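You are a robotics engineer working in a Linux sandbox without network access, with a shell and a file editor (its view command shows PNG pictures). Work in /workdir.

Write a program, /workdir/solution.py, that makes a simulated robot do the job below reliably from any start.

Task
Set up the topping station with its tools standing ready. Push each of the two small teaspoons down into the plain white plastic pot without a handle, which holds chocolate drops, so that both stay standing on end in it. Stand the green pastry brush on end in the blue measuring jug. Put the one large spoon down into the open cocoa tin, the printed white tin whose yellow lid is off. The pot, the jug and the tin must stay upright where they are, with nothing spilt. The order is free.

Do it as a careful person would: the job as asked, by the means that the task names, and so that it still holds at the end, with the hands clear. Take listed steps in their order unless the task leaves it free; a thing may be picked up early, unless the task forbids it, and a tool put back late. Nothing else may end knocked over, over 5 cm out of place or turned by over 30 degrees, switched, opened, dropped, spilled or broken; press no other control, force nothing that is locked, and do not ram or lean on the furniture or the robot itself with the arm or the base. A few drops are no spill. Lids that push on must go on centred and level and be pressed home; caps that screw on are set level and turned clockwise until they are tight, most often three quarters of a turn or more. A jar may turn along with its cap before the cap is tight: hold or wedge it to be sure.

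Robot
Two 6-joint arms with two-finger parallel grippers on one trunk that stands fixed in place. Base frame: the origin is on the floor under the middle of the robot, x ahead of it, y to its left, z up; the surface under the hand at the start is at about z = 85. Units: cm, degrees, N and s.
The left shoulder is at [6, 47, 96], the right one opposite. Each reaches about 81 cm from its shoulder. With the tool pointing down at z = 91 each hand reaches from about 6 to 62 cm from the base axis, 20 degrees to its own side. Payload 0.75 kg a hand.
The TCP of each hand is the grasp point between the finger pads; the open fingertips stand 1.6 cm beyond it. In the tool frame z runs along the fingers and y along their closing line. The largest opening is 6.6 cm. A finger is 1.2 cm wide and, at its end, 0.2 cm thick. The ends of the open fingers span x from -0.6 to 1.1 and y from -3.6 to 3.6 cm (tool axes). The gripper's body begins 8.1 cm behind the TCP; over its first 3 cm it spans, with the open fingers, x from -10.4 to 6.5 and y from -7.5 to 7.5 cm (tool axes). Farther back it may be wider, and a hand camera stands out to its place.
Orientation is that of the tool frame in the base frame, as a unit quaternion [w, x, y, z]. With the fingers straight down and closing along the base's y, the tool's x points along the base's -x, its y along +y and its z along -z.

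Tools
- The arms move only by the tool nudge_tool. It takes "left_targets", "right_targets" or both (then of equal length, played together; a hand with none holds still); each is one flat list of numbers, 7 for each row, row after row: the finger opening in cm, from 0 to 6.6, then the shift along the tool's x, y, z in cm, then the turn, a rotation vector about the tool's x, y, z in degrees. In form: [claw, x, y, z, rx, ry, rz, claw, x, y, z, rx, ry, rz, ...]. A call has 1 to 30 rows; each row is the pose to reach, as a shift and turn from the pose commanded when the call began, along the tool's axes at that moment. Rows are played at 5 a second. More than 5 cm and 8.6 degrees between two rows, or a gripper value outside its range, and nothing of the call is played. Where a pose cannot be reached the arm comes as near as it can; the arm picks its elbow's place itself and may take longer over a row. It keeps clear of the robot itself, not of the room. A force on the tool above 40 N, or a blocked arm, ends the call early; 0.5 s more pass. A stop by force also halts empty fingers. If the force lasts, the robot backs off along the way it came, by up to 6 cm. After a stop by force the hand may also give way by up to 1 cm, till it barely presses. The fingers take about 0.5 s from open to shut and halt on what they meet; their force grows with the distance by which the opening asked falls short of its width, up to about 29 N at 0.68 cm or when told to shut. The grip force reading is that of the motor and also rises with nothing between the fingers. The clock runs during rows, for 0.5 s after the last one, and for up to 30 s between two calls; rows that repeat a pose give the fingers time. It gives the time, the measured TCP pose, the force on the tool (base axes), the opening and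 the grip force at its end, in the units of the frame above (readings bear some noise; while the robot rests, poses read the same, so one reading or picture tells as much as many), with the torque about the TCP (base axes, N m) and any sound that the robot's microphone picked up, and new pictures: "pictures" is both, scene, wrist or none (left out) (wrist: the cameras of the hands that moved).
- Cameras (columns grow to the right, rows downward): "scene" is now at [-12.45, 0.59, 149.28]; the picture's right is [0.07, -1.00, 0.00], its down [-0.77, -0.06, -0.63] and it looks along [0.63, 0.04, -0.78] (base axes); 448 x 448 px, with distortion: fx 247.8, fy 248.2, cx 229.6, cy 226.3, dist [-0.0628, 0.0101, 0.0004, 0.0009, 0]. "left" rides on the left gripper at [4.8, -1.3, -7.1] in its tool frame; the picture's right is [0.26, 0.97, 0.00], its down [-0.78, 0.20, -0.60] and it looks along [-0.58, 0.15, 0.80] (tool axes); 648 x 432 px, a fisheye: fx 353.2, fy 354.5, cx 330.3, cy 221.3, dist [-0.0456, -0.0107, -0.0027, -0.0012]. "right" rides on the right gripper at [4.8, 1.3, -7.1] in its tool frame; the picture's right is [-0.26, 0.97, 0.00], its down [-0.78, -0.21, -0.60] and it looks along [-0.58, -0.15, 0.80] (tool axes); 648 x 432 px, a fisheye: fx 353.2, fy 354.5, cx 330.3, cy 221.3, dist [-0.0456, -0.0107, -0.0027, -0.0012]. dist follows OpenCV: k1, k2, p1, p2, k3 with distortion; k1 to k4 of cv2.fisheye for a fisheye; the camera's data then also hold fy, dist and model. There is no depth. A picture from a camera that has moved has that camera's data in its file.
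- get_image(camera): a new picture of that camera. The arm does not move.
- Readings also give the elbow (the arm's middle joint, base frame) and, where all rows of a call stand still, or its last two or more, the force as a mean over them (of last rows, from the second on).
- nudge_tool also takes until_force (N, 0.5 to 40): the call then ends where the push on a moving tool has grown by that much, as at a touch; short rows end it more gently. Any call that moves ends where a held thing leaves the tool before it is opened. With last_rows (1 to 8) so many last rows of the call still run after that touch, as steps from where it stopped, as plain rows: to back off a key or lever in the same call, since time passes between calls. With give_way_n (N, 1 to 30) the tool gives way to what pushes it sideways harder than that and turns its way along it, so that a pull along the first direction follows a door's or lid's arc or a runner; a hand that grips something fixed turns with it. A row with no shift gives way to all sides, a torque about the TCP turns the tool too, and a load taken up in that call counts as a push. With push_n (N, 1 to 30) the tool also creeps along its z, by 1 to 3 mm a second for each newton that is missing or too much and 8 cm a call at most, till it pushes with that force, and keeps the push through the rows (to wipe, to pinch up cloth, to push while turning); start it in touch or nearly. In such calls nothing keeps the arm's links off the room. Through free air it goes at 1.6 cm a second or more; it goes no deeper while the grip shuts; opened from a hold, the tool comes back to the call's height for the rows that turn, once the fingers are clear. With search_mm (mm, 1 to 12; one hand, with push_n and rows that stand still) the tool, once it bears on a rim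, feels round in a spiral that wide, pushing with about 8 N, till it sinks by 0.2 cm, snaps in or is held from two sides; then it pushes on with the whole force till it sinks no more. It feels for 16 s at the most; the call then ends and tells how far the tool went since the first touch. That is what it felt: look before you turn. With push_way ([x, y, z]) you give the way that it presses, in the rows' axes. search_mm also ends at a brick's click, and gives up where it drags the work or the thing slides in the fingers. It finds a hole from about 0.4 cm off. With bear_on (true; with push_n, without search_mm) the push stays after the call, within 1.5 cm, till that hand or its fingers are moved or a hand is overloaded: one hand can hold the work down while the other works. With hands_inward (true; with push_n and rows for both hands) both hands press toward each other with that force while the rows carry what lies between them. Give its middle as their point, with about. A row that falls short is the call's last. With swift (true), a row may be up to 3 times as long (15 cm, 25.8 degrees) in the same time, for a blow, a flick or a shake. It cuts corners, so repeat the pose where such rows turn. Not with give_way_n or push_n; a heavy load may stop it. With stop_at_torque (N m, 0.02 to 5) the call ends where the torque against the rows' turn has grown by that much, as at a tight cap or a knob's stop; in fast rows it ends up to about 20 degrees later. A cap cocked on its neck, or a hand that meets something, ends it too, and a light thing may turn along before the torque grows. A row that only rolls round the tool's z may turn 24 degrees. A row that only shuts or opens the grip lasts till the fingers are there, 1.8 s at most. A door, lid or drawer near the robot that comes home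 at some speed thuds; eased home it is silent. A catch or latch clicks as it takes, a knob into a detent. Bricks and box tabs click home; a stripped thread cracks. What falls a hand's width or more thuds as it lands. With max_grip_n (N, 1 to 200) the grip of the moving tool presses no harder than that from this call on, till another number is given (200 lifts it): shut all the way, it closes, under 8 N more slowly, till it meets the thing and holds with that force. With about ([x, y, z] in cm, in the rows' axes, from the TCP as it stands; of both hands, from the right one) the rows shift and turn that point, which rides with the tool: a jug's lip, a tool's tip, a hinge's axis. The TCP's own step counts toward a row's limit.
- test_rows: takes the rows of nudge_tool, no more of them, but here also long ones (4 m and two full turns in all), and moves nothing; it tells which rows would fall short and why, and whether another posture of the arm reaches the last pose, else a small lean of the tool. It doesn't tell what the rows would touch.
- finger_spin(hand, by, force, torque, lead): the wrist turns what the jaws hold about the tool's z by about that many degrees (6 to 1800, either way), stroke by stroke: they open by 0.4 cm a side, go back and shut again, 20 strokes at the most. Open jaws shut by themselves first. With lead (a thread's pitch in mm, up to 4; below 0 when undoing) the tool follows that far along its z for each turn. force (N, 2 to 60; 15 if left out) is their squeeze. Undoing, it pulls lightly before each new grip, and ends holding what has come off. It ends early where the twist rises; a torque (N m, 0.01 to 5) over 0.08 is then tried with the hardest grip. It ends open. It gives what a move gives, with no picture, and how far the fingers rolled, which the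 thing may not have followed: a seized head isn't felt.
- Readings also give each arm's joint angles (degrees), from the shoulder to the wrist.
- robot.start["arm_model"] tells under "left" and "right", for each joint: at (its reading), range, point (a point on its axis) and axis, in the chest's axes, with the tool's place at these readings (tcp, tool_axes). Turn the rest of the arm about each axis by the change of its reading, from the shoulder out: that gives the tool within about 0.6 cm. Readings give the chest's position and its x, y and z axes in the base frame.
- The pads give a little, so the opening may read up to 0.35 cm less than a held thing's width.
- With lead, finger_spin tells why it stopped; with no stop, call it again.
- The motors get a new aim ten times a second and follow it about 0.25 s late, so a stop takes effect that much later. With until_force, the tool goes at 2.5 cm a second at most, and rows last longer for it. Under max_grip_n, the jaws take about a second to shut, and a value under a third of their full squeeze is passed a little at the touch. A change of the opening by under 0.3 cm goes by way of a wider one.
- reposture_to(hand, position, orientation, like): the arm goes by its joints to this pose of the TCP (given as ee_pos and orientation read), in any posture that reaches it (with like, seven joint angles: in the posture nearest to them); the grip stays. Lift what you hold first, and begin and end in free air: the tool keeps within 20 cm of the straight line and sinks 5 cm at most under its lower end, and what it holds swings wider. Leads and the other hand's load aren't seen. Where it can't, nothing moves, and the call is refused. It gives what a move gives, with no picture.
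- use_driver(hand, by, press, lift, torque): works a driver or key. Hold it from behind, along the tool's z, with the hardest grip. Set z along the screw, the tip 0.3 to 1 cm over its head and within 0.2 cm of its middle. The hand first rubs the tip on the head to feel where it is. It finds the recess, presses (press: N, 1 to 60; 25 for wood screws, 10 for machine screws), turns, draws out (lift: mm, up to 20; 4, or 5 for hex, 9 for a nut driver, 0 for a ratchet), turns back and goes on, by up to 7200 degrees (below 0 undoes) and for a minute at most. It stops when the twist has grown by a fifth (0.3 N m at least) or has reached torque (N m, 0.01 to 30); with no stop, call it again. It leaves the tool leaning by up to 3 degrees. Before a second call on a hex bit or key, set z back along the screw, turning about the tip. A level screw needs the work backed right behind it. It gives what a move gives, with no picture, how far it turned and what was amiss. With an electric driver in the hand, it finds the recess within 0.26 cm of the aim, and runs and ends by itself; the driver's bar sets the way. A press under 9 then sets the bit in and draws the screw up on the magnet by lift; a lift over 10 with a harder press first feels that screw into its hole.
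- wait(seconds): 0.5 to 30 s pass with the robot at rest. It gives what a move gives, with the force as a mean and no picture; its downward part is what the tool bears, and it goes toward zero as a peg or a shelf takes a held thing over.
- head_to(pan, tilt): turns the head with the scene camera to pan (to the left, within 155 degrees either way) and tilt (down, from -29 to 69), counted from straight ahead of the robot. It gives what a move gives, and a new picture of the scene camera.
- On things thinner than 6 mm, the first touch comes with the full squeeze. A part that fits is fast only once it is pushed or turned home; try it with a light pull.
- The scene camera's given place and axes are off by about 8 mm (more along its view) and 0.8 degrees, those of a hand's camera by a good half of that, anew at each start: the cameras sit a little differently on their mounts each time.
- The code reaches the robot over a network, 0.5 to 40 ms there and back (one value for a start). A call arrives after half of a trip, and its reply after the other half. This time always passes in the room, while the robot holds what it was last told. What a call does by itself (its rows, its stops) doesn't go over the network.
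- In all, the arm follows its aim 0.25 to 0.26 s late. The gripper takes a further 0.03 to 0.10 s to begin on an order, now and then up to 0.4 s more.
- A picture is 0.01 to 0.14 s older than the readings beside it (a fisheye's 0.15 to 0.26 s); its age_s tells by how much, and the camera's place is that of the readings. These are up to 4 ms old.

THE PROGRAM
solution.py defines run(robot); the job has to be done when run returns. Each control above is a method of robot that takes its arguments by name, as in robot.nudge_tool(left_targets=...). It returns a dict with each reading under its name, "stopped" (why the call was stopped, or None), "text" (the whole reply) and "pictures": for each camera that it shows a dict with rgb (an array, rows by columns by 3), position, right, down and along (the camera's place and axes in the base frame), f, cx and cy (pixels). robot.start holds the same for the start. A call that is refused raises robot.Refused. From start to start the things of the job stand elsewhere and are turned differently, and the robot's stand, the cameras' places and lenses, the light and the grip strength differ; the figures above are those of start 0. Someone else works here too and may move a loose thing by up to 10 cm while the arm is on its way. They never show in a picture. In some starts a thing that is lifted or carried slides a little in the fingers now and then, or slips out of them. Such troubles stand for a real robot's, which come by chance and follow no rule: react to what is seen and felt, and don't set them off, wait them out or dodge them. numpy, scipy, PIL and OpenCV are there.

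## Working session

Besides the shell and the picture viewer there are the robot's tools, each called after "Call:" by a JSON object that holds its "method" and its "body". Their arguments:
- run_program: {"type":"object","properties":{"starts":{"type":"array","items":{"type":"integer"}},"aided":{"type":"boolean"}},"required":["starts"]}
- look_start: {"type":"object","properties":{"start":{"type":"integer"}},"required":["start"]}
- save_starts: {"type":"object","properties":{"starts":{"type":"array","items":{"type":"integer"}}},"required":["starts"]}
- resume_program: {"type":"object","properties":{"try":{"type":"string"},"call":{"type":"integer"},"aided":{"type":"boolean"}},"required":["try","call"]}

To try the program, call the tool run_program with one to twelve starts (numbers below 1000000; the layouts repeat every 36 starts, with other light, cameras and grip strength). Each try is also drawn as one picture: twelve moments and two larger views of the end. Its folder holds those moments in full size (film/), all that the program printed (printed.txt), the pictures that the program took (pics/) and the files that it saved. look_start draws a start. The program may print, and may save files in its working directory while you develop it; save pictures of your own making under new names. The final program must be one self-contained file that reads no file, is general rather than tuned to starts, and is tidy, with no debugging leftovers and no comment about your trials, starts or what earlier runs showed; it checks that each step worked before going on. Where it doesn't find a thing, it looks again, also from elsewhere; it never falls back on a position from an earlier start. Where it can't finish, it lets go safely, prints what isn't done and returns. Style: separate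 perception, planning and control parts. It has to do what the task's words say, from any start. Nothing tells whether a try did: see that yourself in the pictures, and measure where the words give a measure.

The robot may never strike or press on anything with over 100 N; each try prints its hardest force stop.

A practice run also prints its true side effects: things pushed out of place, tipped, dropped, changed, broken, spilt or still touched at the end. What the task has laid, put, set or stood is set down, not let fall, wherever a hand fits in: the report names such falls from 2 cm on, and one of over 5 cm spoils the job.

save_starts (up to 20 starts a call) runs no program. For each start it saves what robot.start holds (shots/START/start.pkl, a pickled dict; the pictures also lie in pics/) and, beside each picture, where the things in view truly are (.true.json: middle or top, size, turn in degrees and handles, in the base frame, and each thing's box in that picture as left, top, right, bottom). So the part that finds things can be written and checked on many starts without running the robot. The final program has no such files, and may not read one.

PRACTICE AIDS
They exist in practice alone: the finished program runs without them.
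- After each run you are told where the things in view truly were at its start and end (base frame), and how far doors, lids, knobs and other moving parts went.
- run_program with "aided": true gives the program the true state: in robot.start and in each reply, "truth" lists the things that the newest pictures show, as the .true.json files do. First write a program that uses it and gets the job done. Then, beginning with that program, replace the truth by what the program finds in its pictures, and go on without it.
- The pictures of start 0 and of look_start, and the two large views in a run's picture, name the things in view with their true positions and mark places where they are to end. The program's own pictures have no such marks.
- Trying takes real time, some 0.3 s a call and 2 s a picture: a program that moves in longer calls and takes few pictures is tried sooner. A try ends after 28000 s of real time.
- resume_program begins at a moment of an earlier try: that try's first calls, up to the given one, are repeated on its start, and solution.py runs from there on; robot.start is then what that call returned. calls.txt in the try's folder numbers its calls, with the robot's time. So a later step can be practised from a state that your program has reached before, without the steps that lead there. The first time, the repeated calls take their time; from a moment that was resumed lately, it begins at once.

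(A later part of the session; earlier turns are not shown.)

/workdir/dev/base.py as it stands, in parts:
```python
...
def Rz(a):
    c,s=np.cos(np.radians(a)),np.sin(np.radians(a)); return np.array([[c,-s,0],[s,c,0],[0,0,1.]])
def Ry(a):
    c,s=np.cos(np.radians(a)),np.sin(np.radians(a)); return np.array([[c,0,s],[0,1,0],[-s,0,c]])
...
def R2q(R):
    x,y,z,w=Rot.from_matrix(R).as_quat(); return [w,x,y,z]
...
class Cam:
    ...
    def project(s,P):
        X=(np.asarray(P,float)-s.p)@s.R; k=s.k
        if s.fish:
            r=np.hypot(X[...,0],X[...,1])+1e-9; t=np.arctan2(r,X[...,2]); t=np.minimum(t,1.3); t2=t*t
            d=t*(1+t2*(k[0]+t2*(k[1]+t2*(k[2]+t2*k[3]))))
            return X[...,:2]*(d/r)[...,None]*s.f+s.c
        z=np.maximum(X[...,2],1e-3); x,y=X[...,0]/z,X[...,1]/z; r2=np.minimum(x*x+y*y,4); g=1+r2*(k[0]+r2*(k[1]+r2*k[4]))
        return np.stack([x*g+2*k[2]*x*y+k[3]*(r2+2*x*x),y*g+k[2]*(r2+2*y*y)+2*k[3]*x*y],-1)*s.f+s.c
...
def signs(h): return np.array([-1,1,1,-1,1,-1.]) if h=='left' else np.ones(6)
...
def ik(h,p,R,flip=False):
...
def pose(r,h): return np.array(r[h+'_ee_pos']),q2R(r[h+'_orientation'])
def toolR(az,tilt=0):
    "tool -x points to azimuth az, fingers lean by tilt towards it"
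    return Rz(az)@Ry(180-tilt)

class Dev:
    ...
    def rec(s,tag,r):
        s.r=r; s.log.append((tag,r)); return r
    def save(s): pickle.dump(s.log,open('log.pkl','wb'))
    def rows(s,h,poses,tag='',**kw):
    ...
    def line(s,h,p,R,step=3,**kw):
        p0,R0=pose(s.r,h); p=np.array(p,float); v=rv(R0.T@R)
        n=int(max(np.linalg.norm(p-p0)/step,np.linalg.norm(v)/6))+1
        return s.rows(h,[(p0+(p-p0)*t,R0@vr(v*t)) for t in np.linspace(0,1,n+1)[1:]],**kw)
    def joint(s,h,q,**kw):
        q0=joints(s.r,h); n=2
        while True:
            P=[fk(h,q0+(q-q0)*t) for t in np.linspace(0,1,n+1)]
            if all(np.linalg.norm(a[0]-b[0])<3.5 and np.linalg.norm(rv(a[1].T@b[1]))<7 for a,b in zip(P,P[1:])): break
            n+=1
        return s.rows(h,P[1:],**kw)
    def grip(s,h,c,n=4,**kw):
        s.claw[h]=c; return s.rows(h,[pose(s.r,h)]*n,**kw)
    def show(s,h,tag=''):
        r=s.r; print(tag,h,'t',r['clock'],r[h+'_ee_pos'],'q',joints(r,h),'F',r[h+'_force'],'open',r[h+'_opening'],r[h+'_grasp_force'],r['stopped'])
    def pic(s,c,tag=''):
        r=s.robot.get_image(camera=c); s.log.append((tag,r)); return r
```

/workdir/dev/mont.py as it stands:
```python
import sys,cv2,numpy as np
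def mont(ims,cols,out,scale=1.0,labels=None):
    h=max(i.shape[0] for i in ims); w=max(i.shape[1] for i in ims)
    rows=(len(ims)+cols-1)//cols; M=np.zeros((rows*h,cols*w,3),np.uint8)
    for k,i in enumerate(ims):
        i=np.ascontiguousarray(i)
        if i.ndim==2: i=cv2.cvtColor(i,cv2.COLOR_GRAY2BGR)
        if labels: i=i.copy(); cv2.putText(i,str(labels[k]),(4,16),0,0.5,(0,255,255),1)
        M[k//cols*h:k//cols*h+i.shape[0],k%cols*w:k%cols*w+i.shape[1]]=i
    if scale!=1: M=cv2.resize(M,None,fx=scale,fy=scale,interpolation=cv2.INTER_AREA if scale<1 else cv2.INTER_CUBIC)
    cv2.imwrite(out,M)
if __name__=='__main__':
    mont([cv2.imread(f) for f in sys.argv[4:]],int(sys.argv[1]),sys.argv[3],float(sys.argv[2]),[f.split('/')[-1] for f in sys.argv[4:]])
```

View /workdir/dev/m.png

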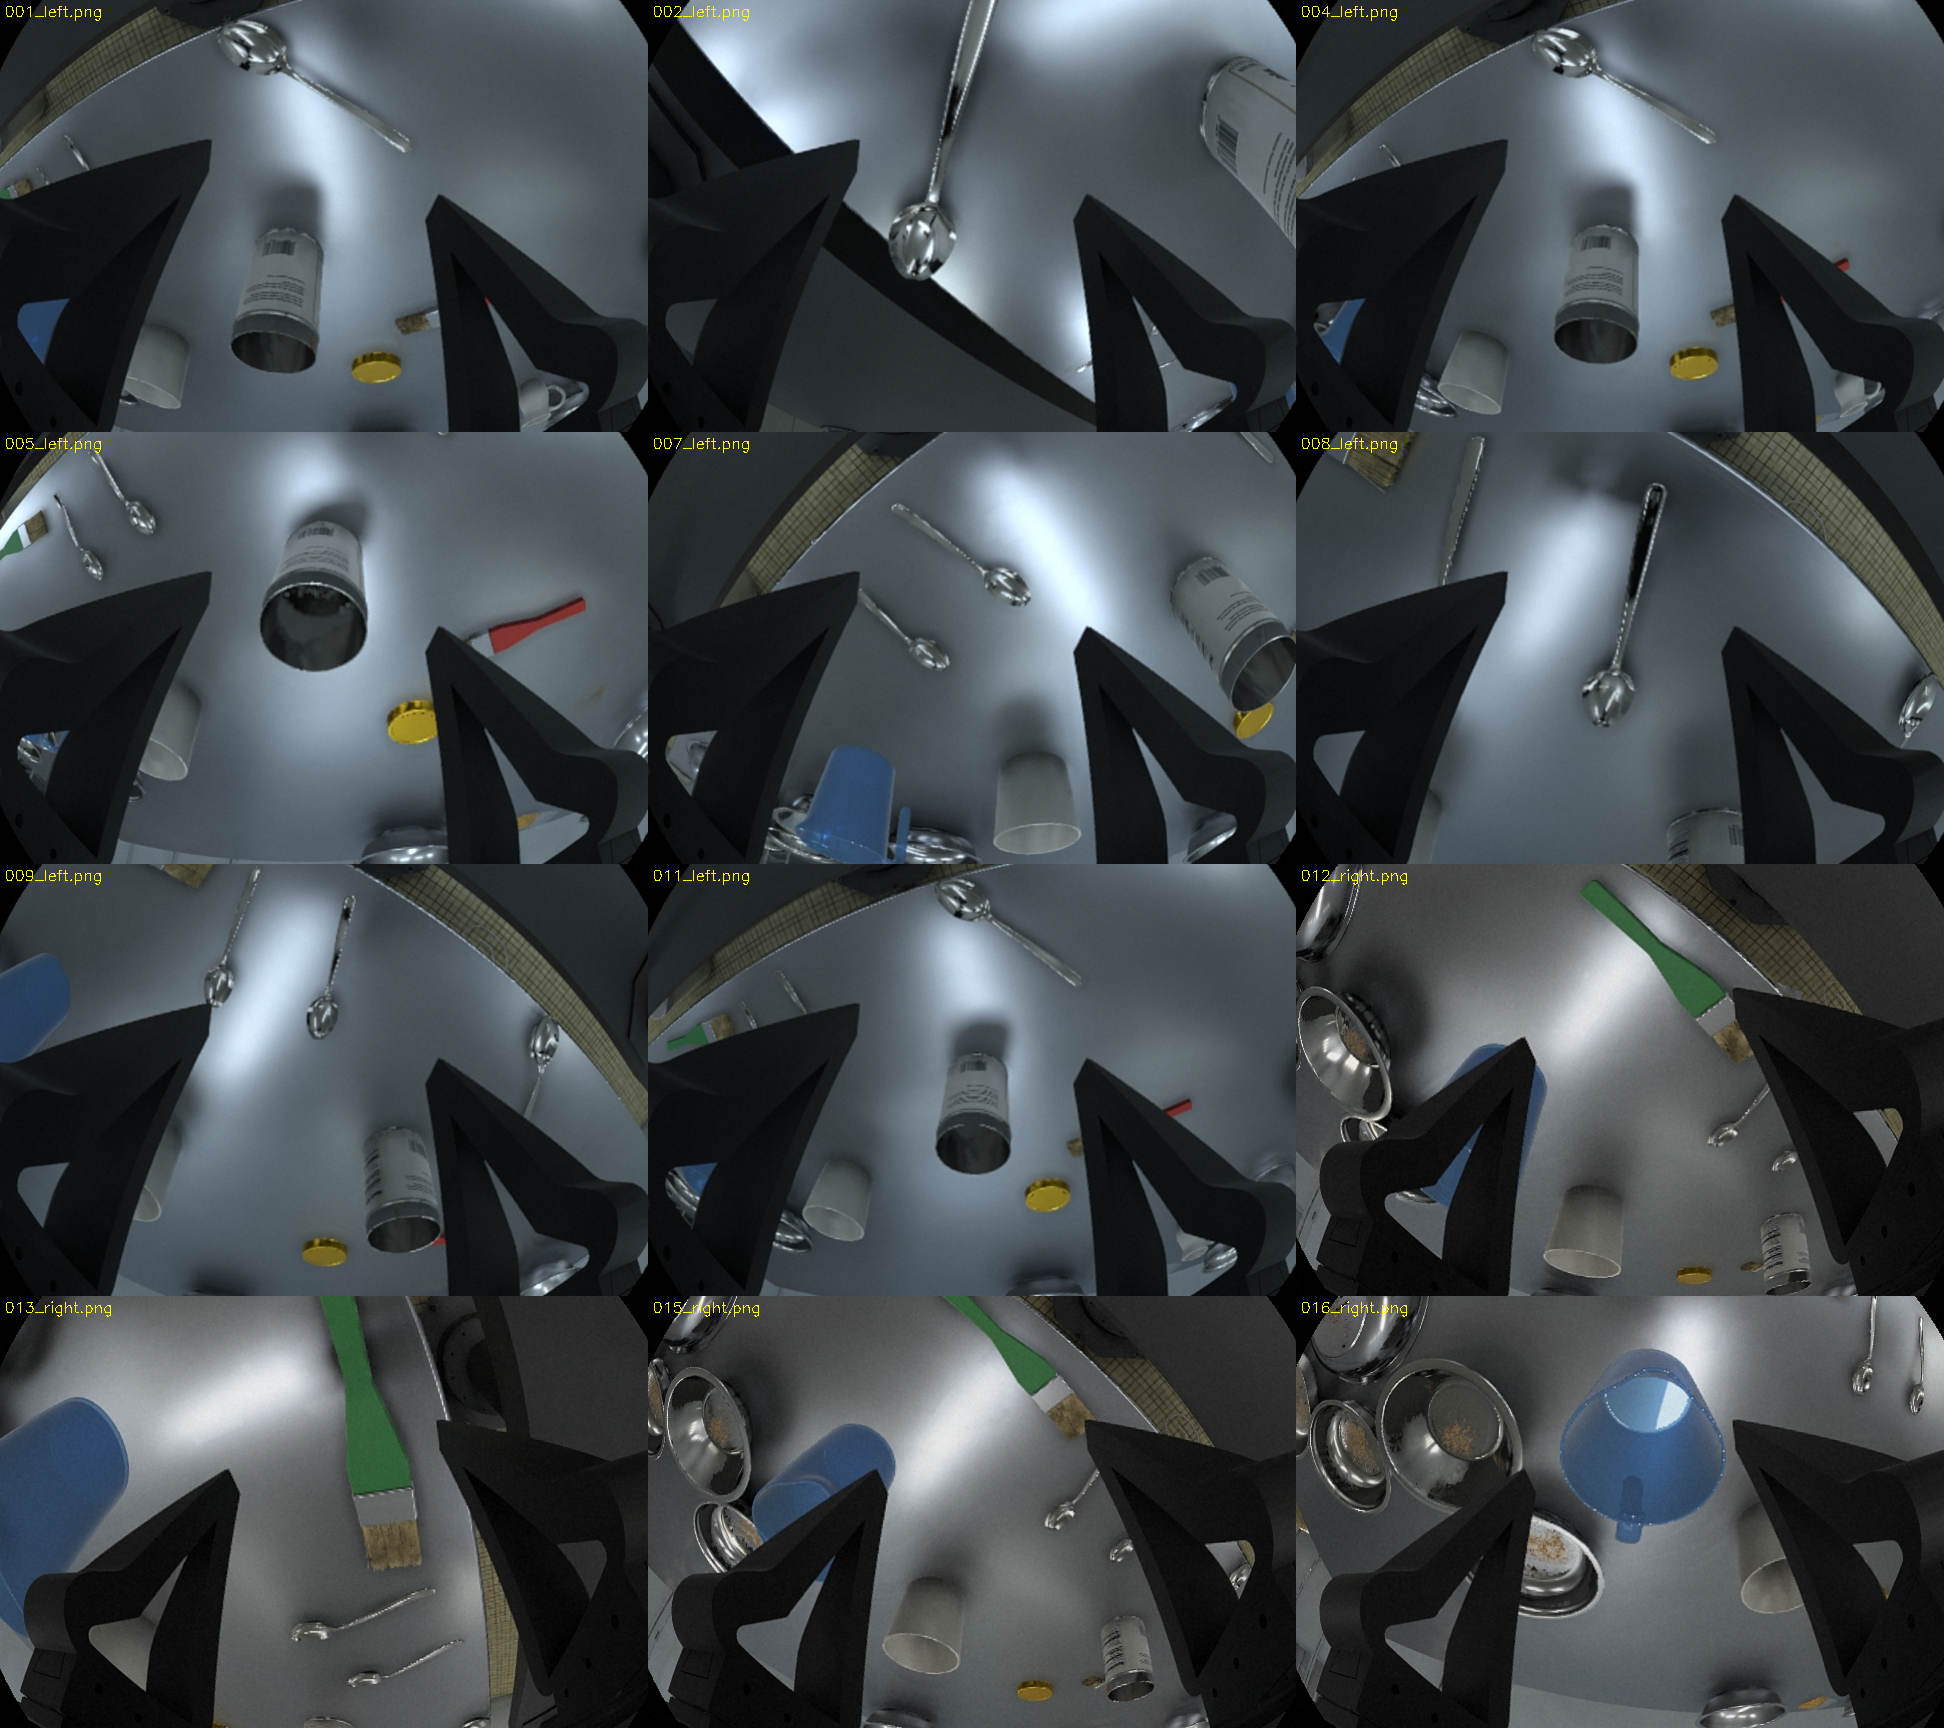

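```bash
cd /workdir; cat > dev/overlay.py <<'E'
import sys; sys.path.insert(0,'/workdir/dev')
from base import *
from mont import mont
def circle(c,r,z,n=60):
    a=np.linspace(0,2*np.pi,n); return np.c_[c[0]+r*np.cos(a),c[1]+r*np.sin(a),np.full(n,z)]
def draw(im,cam,P,col=(0,0,255)):
    uv=cam.project(P)
    if np.abs(uv).max()<5000: cv2.polylines(im,[np.round(uv*16).astype(np.int32)],False,col,1,cv2.LINE_AA,4)
def overlay(cam,T):
    im=cam.rgb[...,::-1].copy()
    for t in T:
        c=np.array(t['centre']); n=t['name']; u=Rz(t['yaw'])[:,0]
        if n=='cocoa tin': draw(im,cam,circle(c,3.9,97.6)); draw(im,cam,circle(c,3.9,85))
        elif 'pot' in n: draw(im,cam,circle(c,5.4,96)); draw(im,cam,circle(c,4.3,85))
        elif 'jug' in n: draw(im,cam,circle(c-1.5*u,6,99.5)); draw(im,cam,circle(c-1.5*u,4.6,85))
        elif 'spoon' in n or 'brush' in n: draw(im,cam,c+np.linspace(-.5,.5,10)[:,None]*u*t['size'][0])
    return im
if __name__=='__main__':
    log=pickle.load(open(sys.argv[1]+'/log.pkl','rb')); T=log[0][1]['truth']; ims=[];L=[]
    for tag,r in log[1:]:
        for c,p in r.get('pictures',{}).items():
            ims.append(overlay(Cam(p),T)); L.append(tag+' '+c)
    idx=[int(i) for i in sys.argv[2:]] or range(len(ims))
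    print(list(enumerate(L)))
    mont([ims[i] for i in idx],3,'/workdir/dev/m.png',1,[L[i] for i in idx])
E
python3 dev/overlay.py runs/004_start0 0 1 3 4 5 8 9 11 12
```

```text
[(0, 'spoon hi left'), (1, 'spoon lo left'), (2, 'up left'), (3, 'tin left'), (4, 'teas hi left'), (5, 'teas lo left'), (6, 'up left'), (7, 'home left'), (8, 'brush hi right'), (9, 'brush lo right'), (10, 'up right'), (11, 'jug right'), (12, 'closed scene'), (13, 'closed right'), (14, 'head scene'), (15, ' left')]
```

View /workdir/dev/m.png

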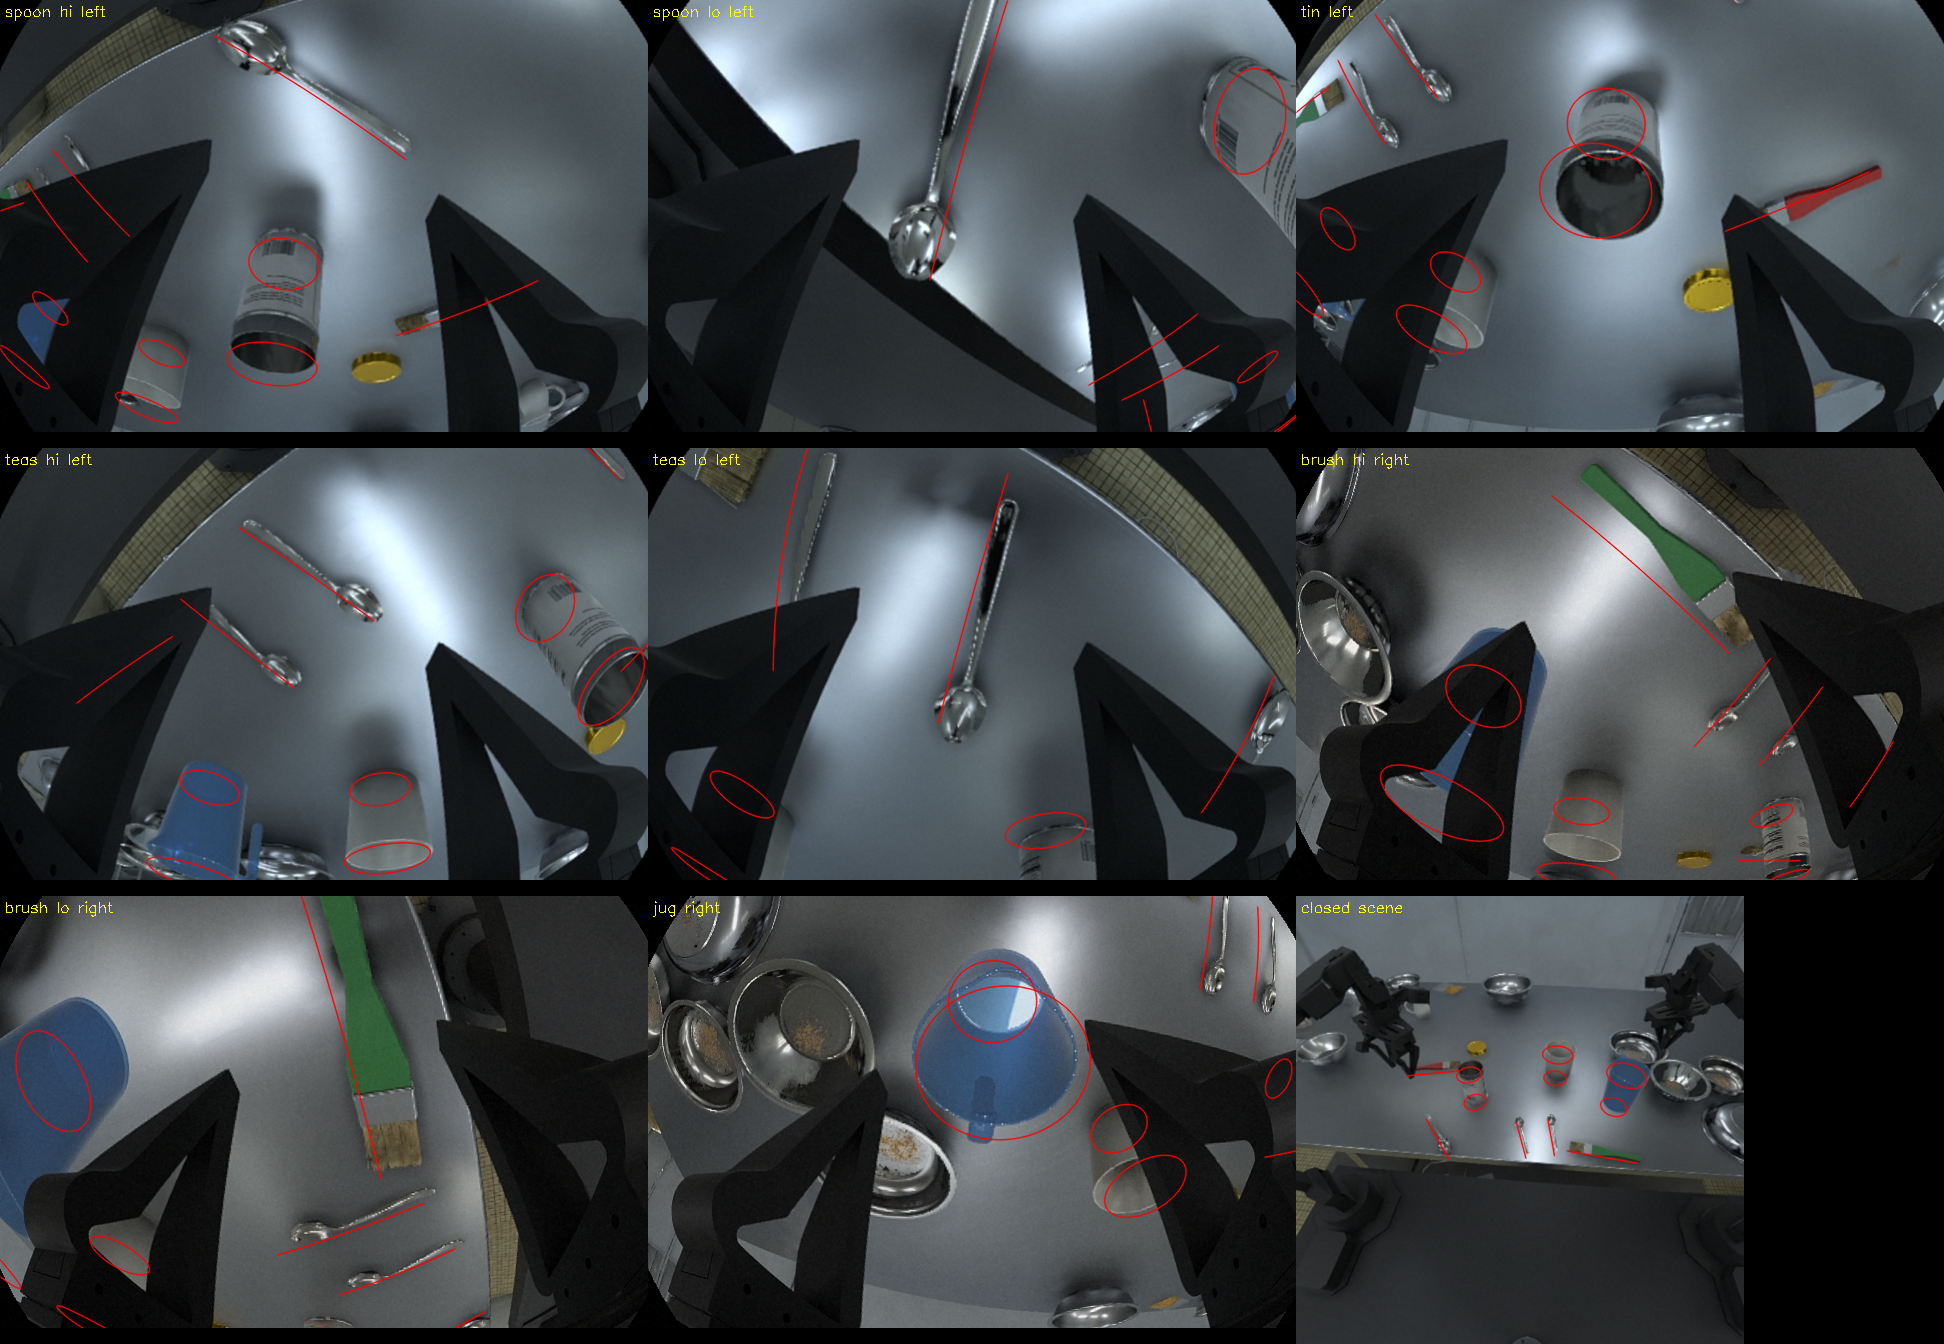

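```bash
cd /workdir; cat > dev/e2.py <<'E'
def run(robot):
    d=Dev(robot); T=robot.start['truth']
    def tr(r,n):
        for t in r.get('truth',[]):
            if t['name']==n: print('      ',t['name'],t['centre'],t['yaw'],t['tilt'],t['foot_top_z'],t.get('handles'))
    try:
        h='right'; c=np.array([33.9,-4,85.7]); yaw=9; u=Rz(yaw)[:,0]; tilt=25
        R=toolR(yaw,tilt); g=c-u*5.0
        d.claw[h]=3.5
        p=g+[0,0,7]; d.joint(h,ik(h,p+[0,0,10],R)); d.line(h,p,R,step=1.5); d.grip(h,3.5,2,pictures='wrist',tag='hover'); d.show(h,'hover')
        p=g+[0,0,3]; d.line(h,p,R,step=1); d.grip(h,3.5,2,pictures='wrist',tag='low'); d.show(h,'low')
        for i in range(9):
            p0,R0=pose(d.r,h); d.rows(h,[(p0+[0,0,-.4],R0)]*3); d.show(h,'down'); 
            if i>2 and p0[2]-pose(d.r,h)[0][2]<0.1: break
        d.grip(h,3.5,2,pictures='wrist',tag='touch'); d.show(h,'touch')
        p0,R0=pose(d.r,h); d.rows(h,[(p0+[0,0,.5],R0)]*3); d.show(h,'relieve'); 
        d.grip(h,0,6,pictures='wrist',tag='shut'); d.show(h,'shut'); tr(d.r,'teaspoon')
        p0,R0=pose(d.r,h); d.line(h,p0+[0,0,8],R0,step=1.5,pictures='both',tag='lift'); d.show(h,'lift'); tr(d.r,'teaspoon')
        p0,R0=pose(d.r,h); d.line(h,p0+[0,0,22],R0,step=3); d.show(h,'lift2')
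        pot=np.array([63,-5.4]); 
        R=toolR(50,0)@Ry(0); 
        # utensil direction in tool frame
        a=np.array([-np.cos(np.radians(tilt)),0,np.sin(np.radians(tilt))])
        az=55; z=Rz(az)@np.array([np.cos(np.radians(tilt)),0,-np.sin(np.radians(tilt))]); x=Rz(az)@np.array([np.sin(np.radians(tilt)),0,np.cos(np.radians(tilt))])
        R=np.c_[x,np.cross(z,x),z]; print(R@a)
        p=np.array([*pot,112]); print(ik(h,p,R),ik(h,p,R,True),ik(h,p-[0,0,13],R),ik(h,p-[0,0,13],R,True))
        d.joint(h,ik(h,p,R)); d.grip(h,0,2,pictures='both',tag='above'); d.show(h,'above'); tr(d.r,'teaspoon')
        R2=toolR(-45,35); q=ik('left',np.array([51,7,110.]),R2); print(q); d.joint('left',q); d.grip('left',6.6,2,pictures='wrist',tag='watch')
        for i in range(14):
            p0,R0=pose(d.r,h); d.rows(h,[(p0+[0,0,-.5],R0),(p0+[0,0,-1],R0),(p0+[0,0,-1],R0)],**({'pictures':'wrist','tag':'in'} if i%3==1 else {})); d.show(h,'in'); 
            if i%3==1: tr(d.r,'teaspoon')
        d.pic('left','watch in')
        d.grip(h,2.2,5,pictures='both',tag='open'); d.show(h,'open'); tr(d.r,'teaspoon')
        p0,R0=pose(d.r,h); d.line(h,p0-R0[:,2]*6,R0,step=1,pictures='both',tag='away'); tr(d.r,'teaspoon')
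        d.pic('left','watch end')
    finally: d.save()
E
cat dev/base.py dev/e2.py > solution.py
```

```text
(no output)
```

Call:
{"method": "run_program", "body": {"starts": [0], "aided": true}}

```text
start 0: the program ran to its end; ended at 55 s after 38 calls; force stops 0; side effects: jug is still touched; picture: runs/005_start0/film.png
truly, at the start (base frame, cm): teaspoon middle [33.9, -4.0, 85.7], turned 9.0 degrees; chocolate drop pot middle [63.0, -5.4, 90.5], turned 132.0 degrees; teaspoon middle [32.2, 5.4, 85.7], turned 17.0 degrees; pastry brush middle [27.7, -19.3, 85.5], turned 82.0 degrees; measuring jug middle [50.7, -26.1, 92.2], turned 5.0 degrees; spoon middle [30.7, 32.0, 85.9], turned -141.0 degrees; cocoa tin middle [47.9, 23.3, 91.3], turned 141.0 degrees; shallow steel basin middle [39.4, -66.7, 87.7], turned -90.0 degrees; tapered steel bowl middle [57.1, -48.0, 88.0], turned -90.0 degrees; pastry brush middle [62.0, 43.7, 85.5], turned -78.0 degrees
truly, at the end (base frame, cm): teaspoon middle [33.6, -3.0, 85.7], turned 8.0 degrees; chocolate drop pot middle [61.7, -5.2, 90.5], turned 147.0 degrees; teaspoon middle [32.2, 5.4, 85.7], turned 17.0 degrees; pastry brush middle [27.7, -19.3, 85.5], turned 82.0 degrees; measuring jug middle [50.3, -26.7, 92.2], turned 4.0 degrees; spoon middle [30.7, 32.0, 85.9], turned -141.0 degrees; cocoa tin middle [47.9, 23.3, 91.3], turned 141.0 degrees; large deep steel bowl middle [76.7, -37.4, 87.8], turned -90.0 degrees; lid middle [75.0, 28.7, 85.9], turned -90.0 degrees; tapered steel bowl middle [57.1, -48.0, 88.0], turned -90.0 degrees
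4] [[31.7, -3.3, 85.7]]
       teaspoon [32.2, 5.4, 85.7] 17.0 0 [85.0, 86.4] [[30.4, 4.8, 85.7]]
in right t 38.6 [63.34, -5.14, 108.05] q [ 29.9  42.   43.2  37.5  39.6 137.8] F [14.5, 7.2, 5.7] open 0.0 22.6 None
in right t 39.8 [63.36, -5.11, 106.54] q [ 29.9  42.   45.9  39.4  37.8 135.4] F [18.0, 9.0, 4.1] open 0.0 22.6 None
in right t 40.9 [63.34, -5.09, 105.46] q [ 29.9  42.   48.   41.2  36.3 133.3] F [17.3, 9.6, 3.4] open 0.0 23.0 None
       teaspoon [33.6, -3.0, 85.7] 8.0 0 [85.0, 86.4] [[31.7, -3.3, 85.7]]
       teaspoon [32.2, 5.4, 85.7] 17.0 0 [85.0, 86.4] [[30.4, 4.8, 85.7]]
in right t 42.0 [63.35, -5.09, 104.57] q [ 29.9  42.   49.7  42.8  34.9 131.3] F [17.2, 8.0, 2.7] open 0.0 22.4 None
in right t 43.2 [63.3, -5.07, 103.63] q [ 29.9  41.9  51.6  44.8  33.5 128.9] F [7.6, 3.0, 0.6] open 0.0 22.8 None
in right t 44.3 [63.28, -5.09, 103.07] q [ 29.9  41.9  52.9  46.5  32.4 126.8] F [13.7, 6.8, 3.3] open 0.0 22.2 None
       teaspoon [33.6, -3.0, 85.7] 8.0 0 [85.0, 86.4] [[31.7, -3.3, 85.7]]
       teaspoon [32.2, 5.4, 85.7] 17.0 0 [85.0, 86.4] [[30.4, 4.8, 85.7]]
in right t 45.4 [63.2, -5.07, 102.15] q [ 29.9  41.9  54.7  48.9  31.2 124.1] F [11.0, 7.4, 2.5] open 0.0 22.8 None
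in right t 46.6 [63.15, -5.08, 101.66] q [ 29.9  41.9  55.9  51.1  30.2 121.5] F [8.4, 4.9, 3.6] open 0.0 22.4 None
in right t 47.7 [63.15, -5.11, 101.17] q [ 29.9  42.   57.1  53.4  29.2 118.8] F [4.8, 1.7, 4.7] open 0.0 22.5 None
       teaspoon [33.6, -3.0, 85.7] 8.0 0 [85.0, 86.4] [[31.7, -3.3, 85.7]]
       teaspoon [32.2, 5.4, 85.7] 17.0 0 [85.0, 86.4] [[30.4, 4.8, 85.7]]
in right t 48.8 [63.14, -5.09, 100.54] q [ 29.9  42.2  57.9  55.5  28.4 116.5] F [2.1, 1.1, 5.8] open 0.0 23.1 None
in right t 50.0 [63.19, -5.1, 99.51] q [ 29.9  42.7  59.   58.   27.5 113.6] F [2.5, 1.1, 5.4] open 0.0 22.6 None
in right t 51.1 [63.21, -5.1, 98.48] q [ 29.9  43.3  59.9  60.5  26.7 110.9] F [2.9, 1.3, 5.2] open 0.0 22.1 None
       teaspoon [33.6, -3.0, 85.7] 8.0 0 [85.0, 86.4] [[31.7, -3.3, 85.7]]
       teaspoon [32.2, 5.4, 85.7] 17.0 0 [85.0, 86.4] [[30.4, 4.8, 85.7]]
open right t 52.9 [63.22, -5.15, 98.25] q [ 29.9  43.4  60.1  60.6  26.6 110.9] F [4.8, 0.6, 4.5] open 2.2 0.0 None
       teaspoon [33.6, -3.0, 85.7] 8.0 0 [85.0, 86.4] [[31.7, -3.3, 85.7]]
       teaspoon [32.2, 5.4, 85.7] 17.0 0 [85.0, 86.4] [[30.4, 4.8, 85.7]]
       teaspoon [33.6, -3.0, 85.7] 8.0 0 [85.0, 86.4] [[31.7, -3.3, 85.7]]
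       teaspoon [32.2, 5.4, 85.7] 17.0 0 [85.0, 86.4] [[30.4, 4.8, 85.7]]
```

```bash
cd /workdir; grep -v teaspoon runs/005_start0/printed.txt | head -24 | cut -c1-170; cat > dev/view.py <<'E'
import sys; sys.path.insert(0,'/workdir/dev')
from base import *
from mont import mont
log=pickle.load(open(sys.argv[1]+'/log.pkl','rb')); ims=[];L=[]
for tag,r in log[1:]:
    for c,p in r.get('pictures',{}).items():
        ims.append(p['rgb'][...,::-1]); L.append(f'{len(L)} {tag} {c}')
print(L)
idx=[int(i) for i in sys.argv[3:]] or range(len(ims))
mont([ims[i] for i in idx],3,'/workdir/dev/m.png',float(sys.argv[2]),[L[i] for i in idx])
E
python3 dev/view.py runs/005_start0 0.8 0 1 2 3 6 7 8 12 14
```

```text
hover right t 7.1 [29.07, -4.24, 93.29] q [ 70.5  19.8  91.4 -26.1  58.3  72.8] F [-0.2, 1.2, 6.4] open 3.49 0.1 None
low right t 9.6 [28.94, -4.74, 88.71] q [ 70.3  22.8  96.3 -28.1  51.5  77.5] F [-0.1, 2.4, 6.0] open 3.49 0.0 None
down right t 10.8 [28.95, -4.73, 88.27] q [ 70.3  23.1  96.6 -28.4  50.8  77.8] F [0.1, 2.9, 5.0] open 3.49 0.2 None
down right t 11.9 [28.93, -4.83, 87.84] q [ 70.3  23.5  97.  -28.7  50.3  78.3] F [1.1, 2.8, 5.5] open 3.49 0.1 None
down right t 13.0 [28.94, -4.76, 87.49] q [ 70.3  23.9  97.1 -28.9  49.8  78.6] F [0.8, 1.1, 5.2] open 3.49 0.0 None
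down right t 14.1 [28.97, -4.73, 87.13] q [ 70.3  24.3  97.2 -29.2  49.3  79. ] F [1.1, 2.5, 6.1] open 3.49 0.1 None
down right t 15.3 [28.96, -4.73, 86.79] q [ 70.3  24.6  97.4 -29.4  48.8  79.4] F [0.0, 1.5, 5.2] open 3.49 0.1 None
down right t 16.4 [29.02, -4.7, 86.71] q [ 70.3  24.7  97.6 -29.9  48.3  79.6] F [-3.0, -5.1, 7.2] open 3.51 0.2 None
touch right t 17.3 [29.03, -4.7, 86.71] q [ 70.3  24.7  97.6 -29.9  48.3  79.6] F [-3.8, -4.7, 8.4] open 3.49 0.0 None
relieve right t 18.5 [29.03, -4.77, 86.72] q [ 70.3  24.7  97.6 -29.8  48.7  79.3] F [-1.9, -5.3, 3.0] open 3.49 0.0 None
shut right t 20.4 [29.11, -4.84, 86.77] q [ 70.2  24.6  97.5 -29.7  48.9  79.3] F [-1.8, -3.4, 4.1] open 0.0 23.7 None
lift right t 22.1 [29.05, -5.01, 92.61] q [ 70.2  20.5  91.3 -25.3  60.3  72.5] F [1.8, 0.7, -9.8] open 0.0 23.1 None
lift2 right t 24.3 [28.71, -5.53, 116.3] q [ 70.2  18.4  48.4 -21.9  99.9  55.3] F [-5.8, -17.6, -13.6] open 0.0 22.5 None
[ 1.41438370e-17  2.14864651e-17 -1.00000000e+00]
[ 29.85734867  41.35284076  37.30622115  33.77708567  43.83712538
 143.02547852] [  29.85734867   41.35284076   37.30622115 -146.22291433  -43.83712538
  -36.97452148] [ 29.85734867  41.98286969  61.18086922  59.73809671  26.47563684
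 111.8780326 ] [  29.85734867   41.98286969   61.18086922 -120.26190329  -26.47563684
  -68.1219674 ]
above right t 30.6 [62.93, -5.34, 111.96] q [ 29.9  41.9  36.2  33.5  44.7 142.9] F [-14.5, -7.4, -2.3] open 0.0 22.9 None
[-40.8419734   28.42876877  48.35198765  -2.56528051  68.30989797
   4.35666284]
in right t 36.4 [63.14, -5.27, 110.88] q [ 29.8  42.   38.1  34.5  43.1 141.8] F [7.7, 4.4, 5.9] open 0.0 22.8 None
in right t 37.5 [63.27, -5.18, 109.42] q [ 29.9  42.   40.8  36.1  41.3 139.8] F [11.6, 6.1, 6.9] open 0.0 22.8 None
['0 hover right', '1 low right', '2 touch right', '3 shut right', '4 lift scene', '5 lift right', '6 above scene', '7 above right', '8 watch left', '9 in right', '10 in right', '11 in right', '12 in right', '13 in right', '14 watch in left', '15 open scene', '16 open right', '17 away scene', '18 away right', '19 watch end left']
```

View /workdir/dev/m.png

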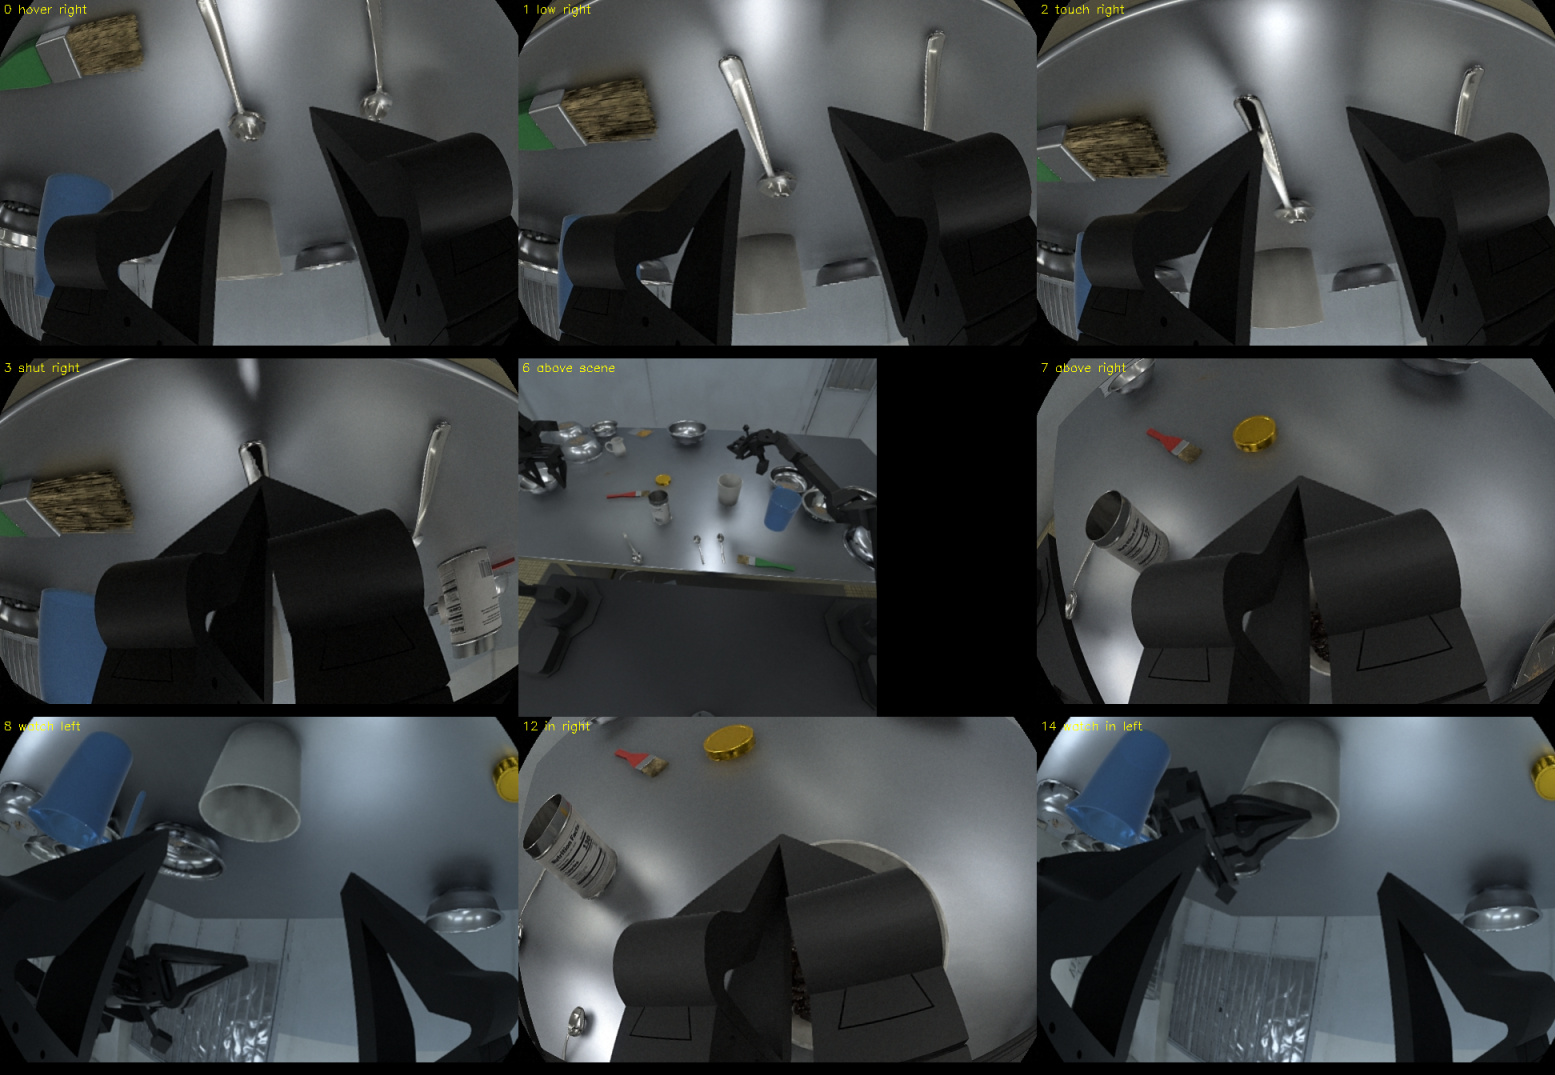

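```bash
cd /workdir; python3 - <<'E'
import pickle
log=pickle.load(open('runs/005_start0/log.pkl','rb'))
for tag,r in log:
    s=[(t['name'][:4],t['centre'],t['yaw']) for t in r.get('truth',[]) if t['name'] in('chocolate drop pot','measuring jug')]
    if s: print(tag,r.get('clock'),r.get('right_ee_pos'),s)
E
cat > dev/e3.py <<'E'
def run(robot):
    d=Dev(robot); T=robot.start['truth']
    def tr(r,n):
        for t in r.get('truth',[]):
            if t['name']==n: print('      ',t['name'],t['centre'],t['yaw'],t['tilt'],t['foot_top_z'],t.get('handles'))
    def go(h,p,R,flip=False):
        q=ik(h,np.array(p,float),R,flip); print(h,p,None if q is None else q.round(0))
        d.rec('repost',robot.reposture_to(hand=h,position=[float(x) for x in p],orientation=[float(x) for x in R2q(R)],like=[float(x) for x in np.insert(q*signs(h),2,0)])); d.show(h)
    try:
        # look into the pot and tin: camera side forward
        go('right',[59,-8.5,108],toolR(36+160,-35)); d.pic('right','pot in')
        go('right',[40,-25,115],toolR(36,0))
        go('left',[46,24.5,106],toolR(-30,0)); d.pic('left','tin in')
        # gripper shape
        go('left',[38,17,116],toolR(-90,50))
        d.grip('right',1.0)
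        go('right',[46,-15,118],toolR(0,65)); d.pic('left','side')
        go('right',[46,-15,118],toolR(0,65)@Rz(80)); d.pic('left','top')
        d.grip('right',3.5); d.pic('left','top open')
    finally: d.save()
E
cat dev/base.py dev/e3.py > solution.py; python3 - <<'E'
import sys; sys.path.insert(0,'dev')
from base import *
for h,p,R in [('right',[59,-8.5,108],toolR(36+160,-35)),('right',[40,-25,115],toolR(36,0)),('left',[46,24.5,106],toolR(-30,0)),('left',[38,17,116],toolR(-90,50)),('right',[46,-15,118],toolR(0,65)),('right',[46,-15,118],toolR(0,65)@Rz(80))]:
    print(ik(h,np.array(p,float),R))
E
```

```text
start 0.0 [30.07, -46.98, 115.81] [('choc', [63.0, -5.4, 90.5], 132.0), ('meas', [50.7, -26.1, 92.2], 5.0)]
 4.3 [29.03, -5.24, 102.08] [('choc', [63.0, -5.4, 90.5], 132.0), ('meas', [50.7, -26.1, 92.2], 5.0)]
 6.2 [29.04, -4.24, 93.38] [('choc', [63.0, -5.4, 90.5], 132.0), ('meas', [50.7, -26.1, 92.2], 5.0)]
hover 7.1 [29.07, -4.24, 93.29] [('choc', [63.0, -5.4, 90.5], 132.0), ('meas', [50.7, -26.1, 92.2], 5.0)]
 8.7 [28.94, -4.72, 88.74] [('choc', [63.0, -5.4, 90.5], 132.0), ('meas', [50.7, -26.1, 92.2], 5.0)]
low 9.6 [28.94, -4.74, 88.71] [('choc', [63.0, -5.4, 90.5], 132.0), ('meas', [50.7, -26.1, 92.2], 5.0)]
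 10.8 [28.95, -4.73, 88.27] [('choc', [63.0, -5.4, 90.5], 132.0), ('meas', [50.7, -26.1, 92.2], 5.0)]
 11.9 [28.93, -4.83, 87.84] [('choc', [63.0, -5.4, 90.5], 132.0), ('meas', [50.7, -26.1, 92.2], 5.0)]
 13.0 [28.94, -4.76, 87.49] [('choc', [63.0, -5.4, 90.5], 132.0), ('meas', [50.7, -26.1, 92.2], 5.0)]
 14.1 [28.97, -4.73, 87.13] [('choc', [63.0, -5.4, 90.5], 132.0), ('meas', [50.7, -26.1, 92.2], 5.0)]
 15.3 [28.96, -4.73, 86.79] [('choc', [63.0, -5.4, 90.5], 132.0), ('meas', [50.7, -26.1, 92.2], 5.0)]
 16.4 [29.02, -4.7, 86.71] [('choc', [63.0, -5.4, 90.5], 132.0), ('meas', [50.7, -26.1, 92.2], 5.0)]
touch 17.3 [29.03, -4.7, 86.71] [('choc', [63.0, -5.4, 90.5], 132.0), ('meas', [50.7, -26.1, 92.2], 5.0)]
 18.5 [29.03, -4.77, 86.72] [('choc', [63.0, -5.4, 90.5], 132.0), ('meas', [50.7, -26.1, 92.2], 5.0)]
shut 20.4 [29.11, -4.84, 86.77] [('choc', [63.0, -5.4, 90.5], 132.0), ('meas', [50.7, -26.1, 92.2], 5.0)]
lift 22.1 [29.05, -5.01, 92.61] [('choc', [63.0, -5.4, 90.5], 132.0), ('meas', [50.7, -26.1, 92.2], 5.0)]
 24.3 [28.71, -5.53, 116.3] [('choc', [63.0, -5.4, 90.5], 132.0), ('meas', [50.7, -26.1, 92.2], 5.0)]
 29.6 [62.9, -5.36, 112.08] [('choc', [63.0, -5.4, 90.5], 132.0), ('meas', [50.7, -26.1, 92.2], 5.0)]
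above 30.6 [62.93, -5.34, 111.96] [('choc', [63.0, -5.4, 90.5], 132.0), ('meas', [50.7, -26.1, 92.2], 5.0)]
 34.3 [63.01, -5.36, 111.94] [('choc', [63.0, -5.4, 90.5], 132.0), ('meas', [50.7, -26.1, 92.2], 5.0)]
watch 35.2 [63.02, -5.36, 111.93] [('choc', [63.0, -5.4, 90.5], 132.0), ('meas', [50.7, -26.1, 92.2], 5.0)]
 36.4 [63.14, -5.27, 110.88] [('choc', [63.0, -5.4, 90.5], 132.0), ('meas', [50.7, -26.1, 92.2], 5.0)]
in 37.5 [63.27, -5.18, 109.42] [('choc', [63.0, -5.4, 90.5], 132.0), ('meas', [50.7, -26.1, 92.2], 5.0)]
 38.6 [63.34, -5.14, 108.05] [('choc', [63.0, -5.4, 90.5], 132.0), ('meas', [50.7, -26.1, 92.2], 5.0)]
 39.8 [63.36, -5.11, 106.54] [('choc', [63.0, -5.4, 90.5], 132.0), ('meas', [50.7, -26.1, 92.2], 5.0)]
in 40.9 [63.34, -5.09, 105.46] [('choc', [63.0, -5.4, 90.5], 132.0), ('meas', [50.7, -26.1, 92.2], 5.0)]
 42.0 [63.35, -5.09, 104.57] [('choc', [63.0, -5.4, 90.5], 132.0), ('meas', [50.7, -26.1, 92.2], 5.0)]
 43.2 [63.3, -5.07, 103.63] [('choc', [63.0, -5.4, 90.5], 132.0), ('meas', [50.7, -26.1, 92.2], 5.0)]
in 44.3 [63.28, -5.09, 103.07] [('choc', [63.0, -5.4, 90.5], 132.0), ('meas', [50.7, -26.1, 92.2], 5.0)]
 45.4 [63.2, -5.07, 102.15] [('choc', [63.0, -5.4, 90.5], 132.0), ('meas', [50.7, -26.1, 92.2], 5.0)]
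 46.6 [63.15, -5.08, 101.66] [('choc', [63.0, -5.4, 90.5], 132.0), ('meas', [50.7, -26.1, 92.2], 5.0)]
in 47.7 [63.15, -5.11, 101.17] [('choc', [63.0, -5.4, 90.5], 132.0), ('meas', [50.7, -26.1, 92.2], 5.0)]
 48.8 [63.14, -5.09, 100.54] [('choc', [63.0, -5.4, 90.5], 132.0), ('meas', [50.7, -26.1, 92.2], 5.0)]
 50.0 [63.19, -5.1, 99.51] [('choc', [63.0, -5.4, 90.5], 132.0), ('meas', [50.7, -26.1, 92.2], 5.0)]
in 51.1 [63.21, -5.1, 98.48] [('choc', [63.0, -5.4, 90.5], 132.0), ('meas', [50.7, -26.1, 92.2], 5.0)]
watch in None None [('choc', [63.0, -5.4, 90.5], 132.0), ('meas', [50.7, -26.1, 92.2], 5.0)]
open 52.9 [63.22, -5.15, 98.25] [('choc', [63.0, -5.4, 90.5], 132.0), ('meas', [50.7, -26.1, 92.2], 5.0)]
away 54.8 [60.38, -9.49, 98.21] [('choc', [61.7, -5.2, 90.5], 147.0), ('meas', [50.3, -26.6, 92.3], 4.0)]
watch end None None [('choc', [61.7, -5.2, 90.5], 147.0), ('meas', [50.3, -26.7, 92.2], 4.0)]
None
[ 3.29052429e+01  1.31049148e+01  5.50859474e+01  4.08017371e-16
  1.11809138e+02 -3.09475708e+00]
[-2.93577535e+01  2.05921173e+01  6.16867444e+01 -7.93704561e-17
  9.77211383e+01  6.42246457e-01]
[-24.64197568  -1.27362274  86.04507783 -46.13535668  74.95993731
  69.59555901]
[ 55.64514284   5.37701214  82.42499662 -59.43220759  60.33949598
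  71.68447161]
[ 55.64514284   5.37701214  82.42499662 -59.43220759  60.33949598
 151.68447161]
```

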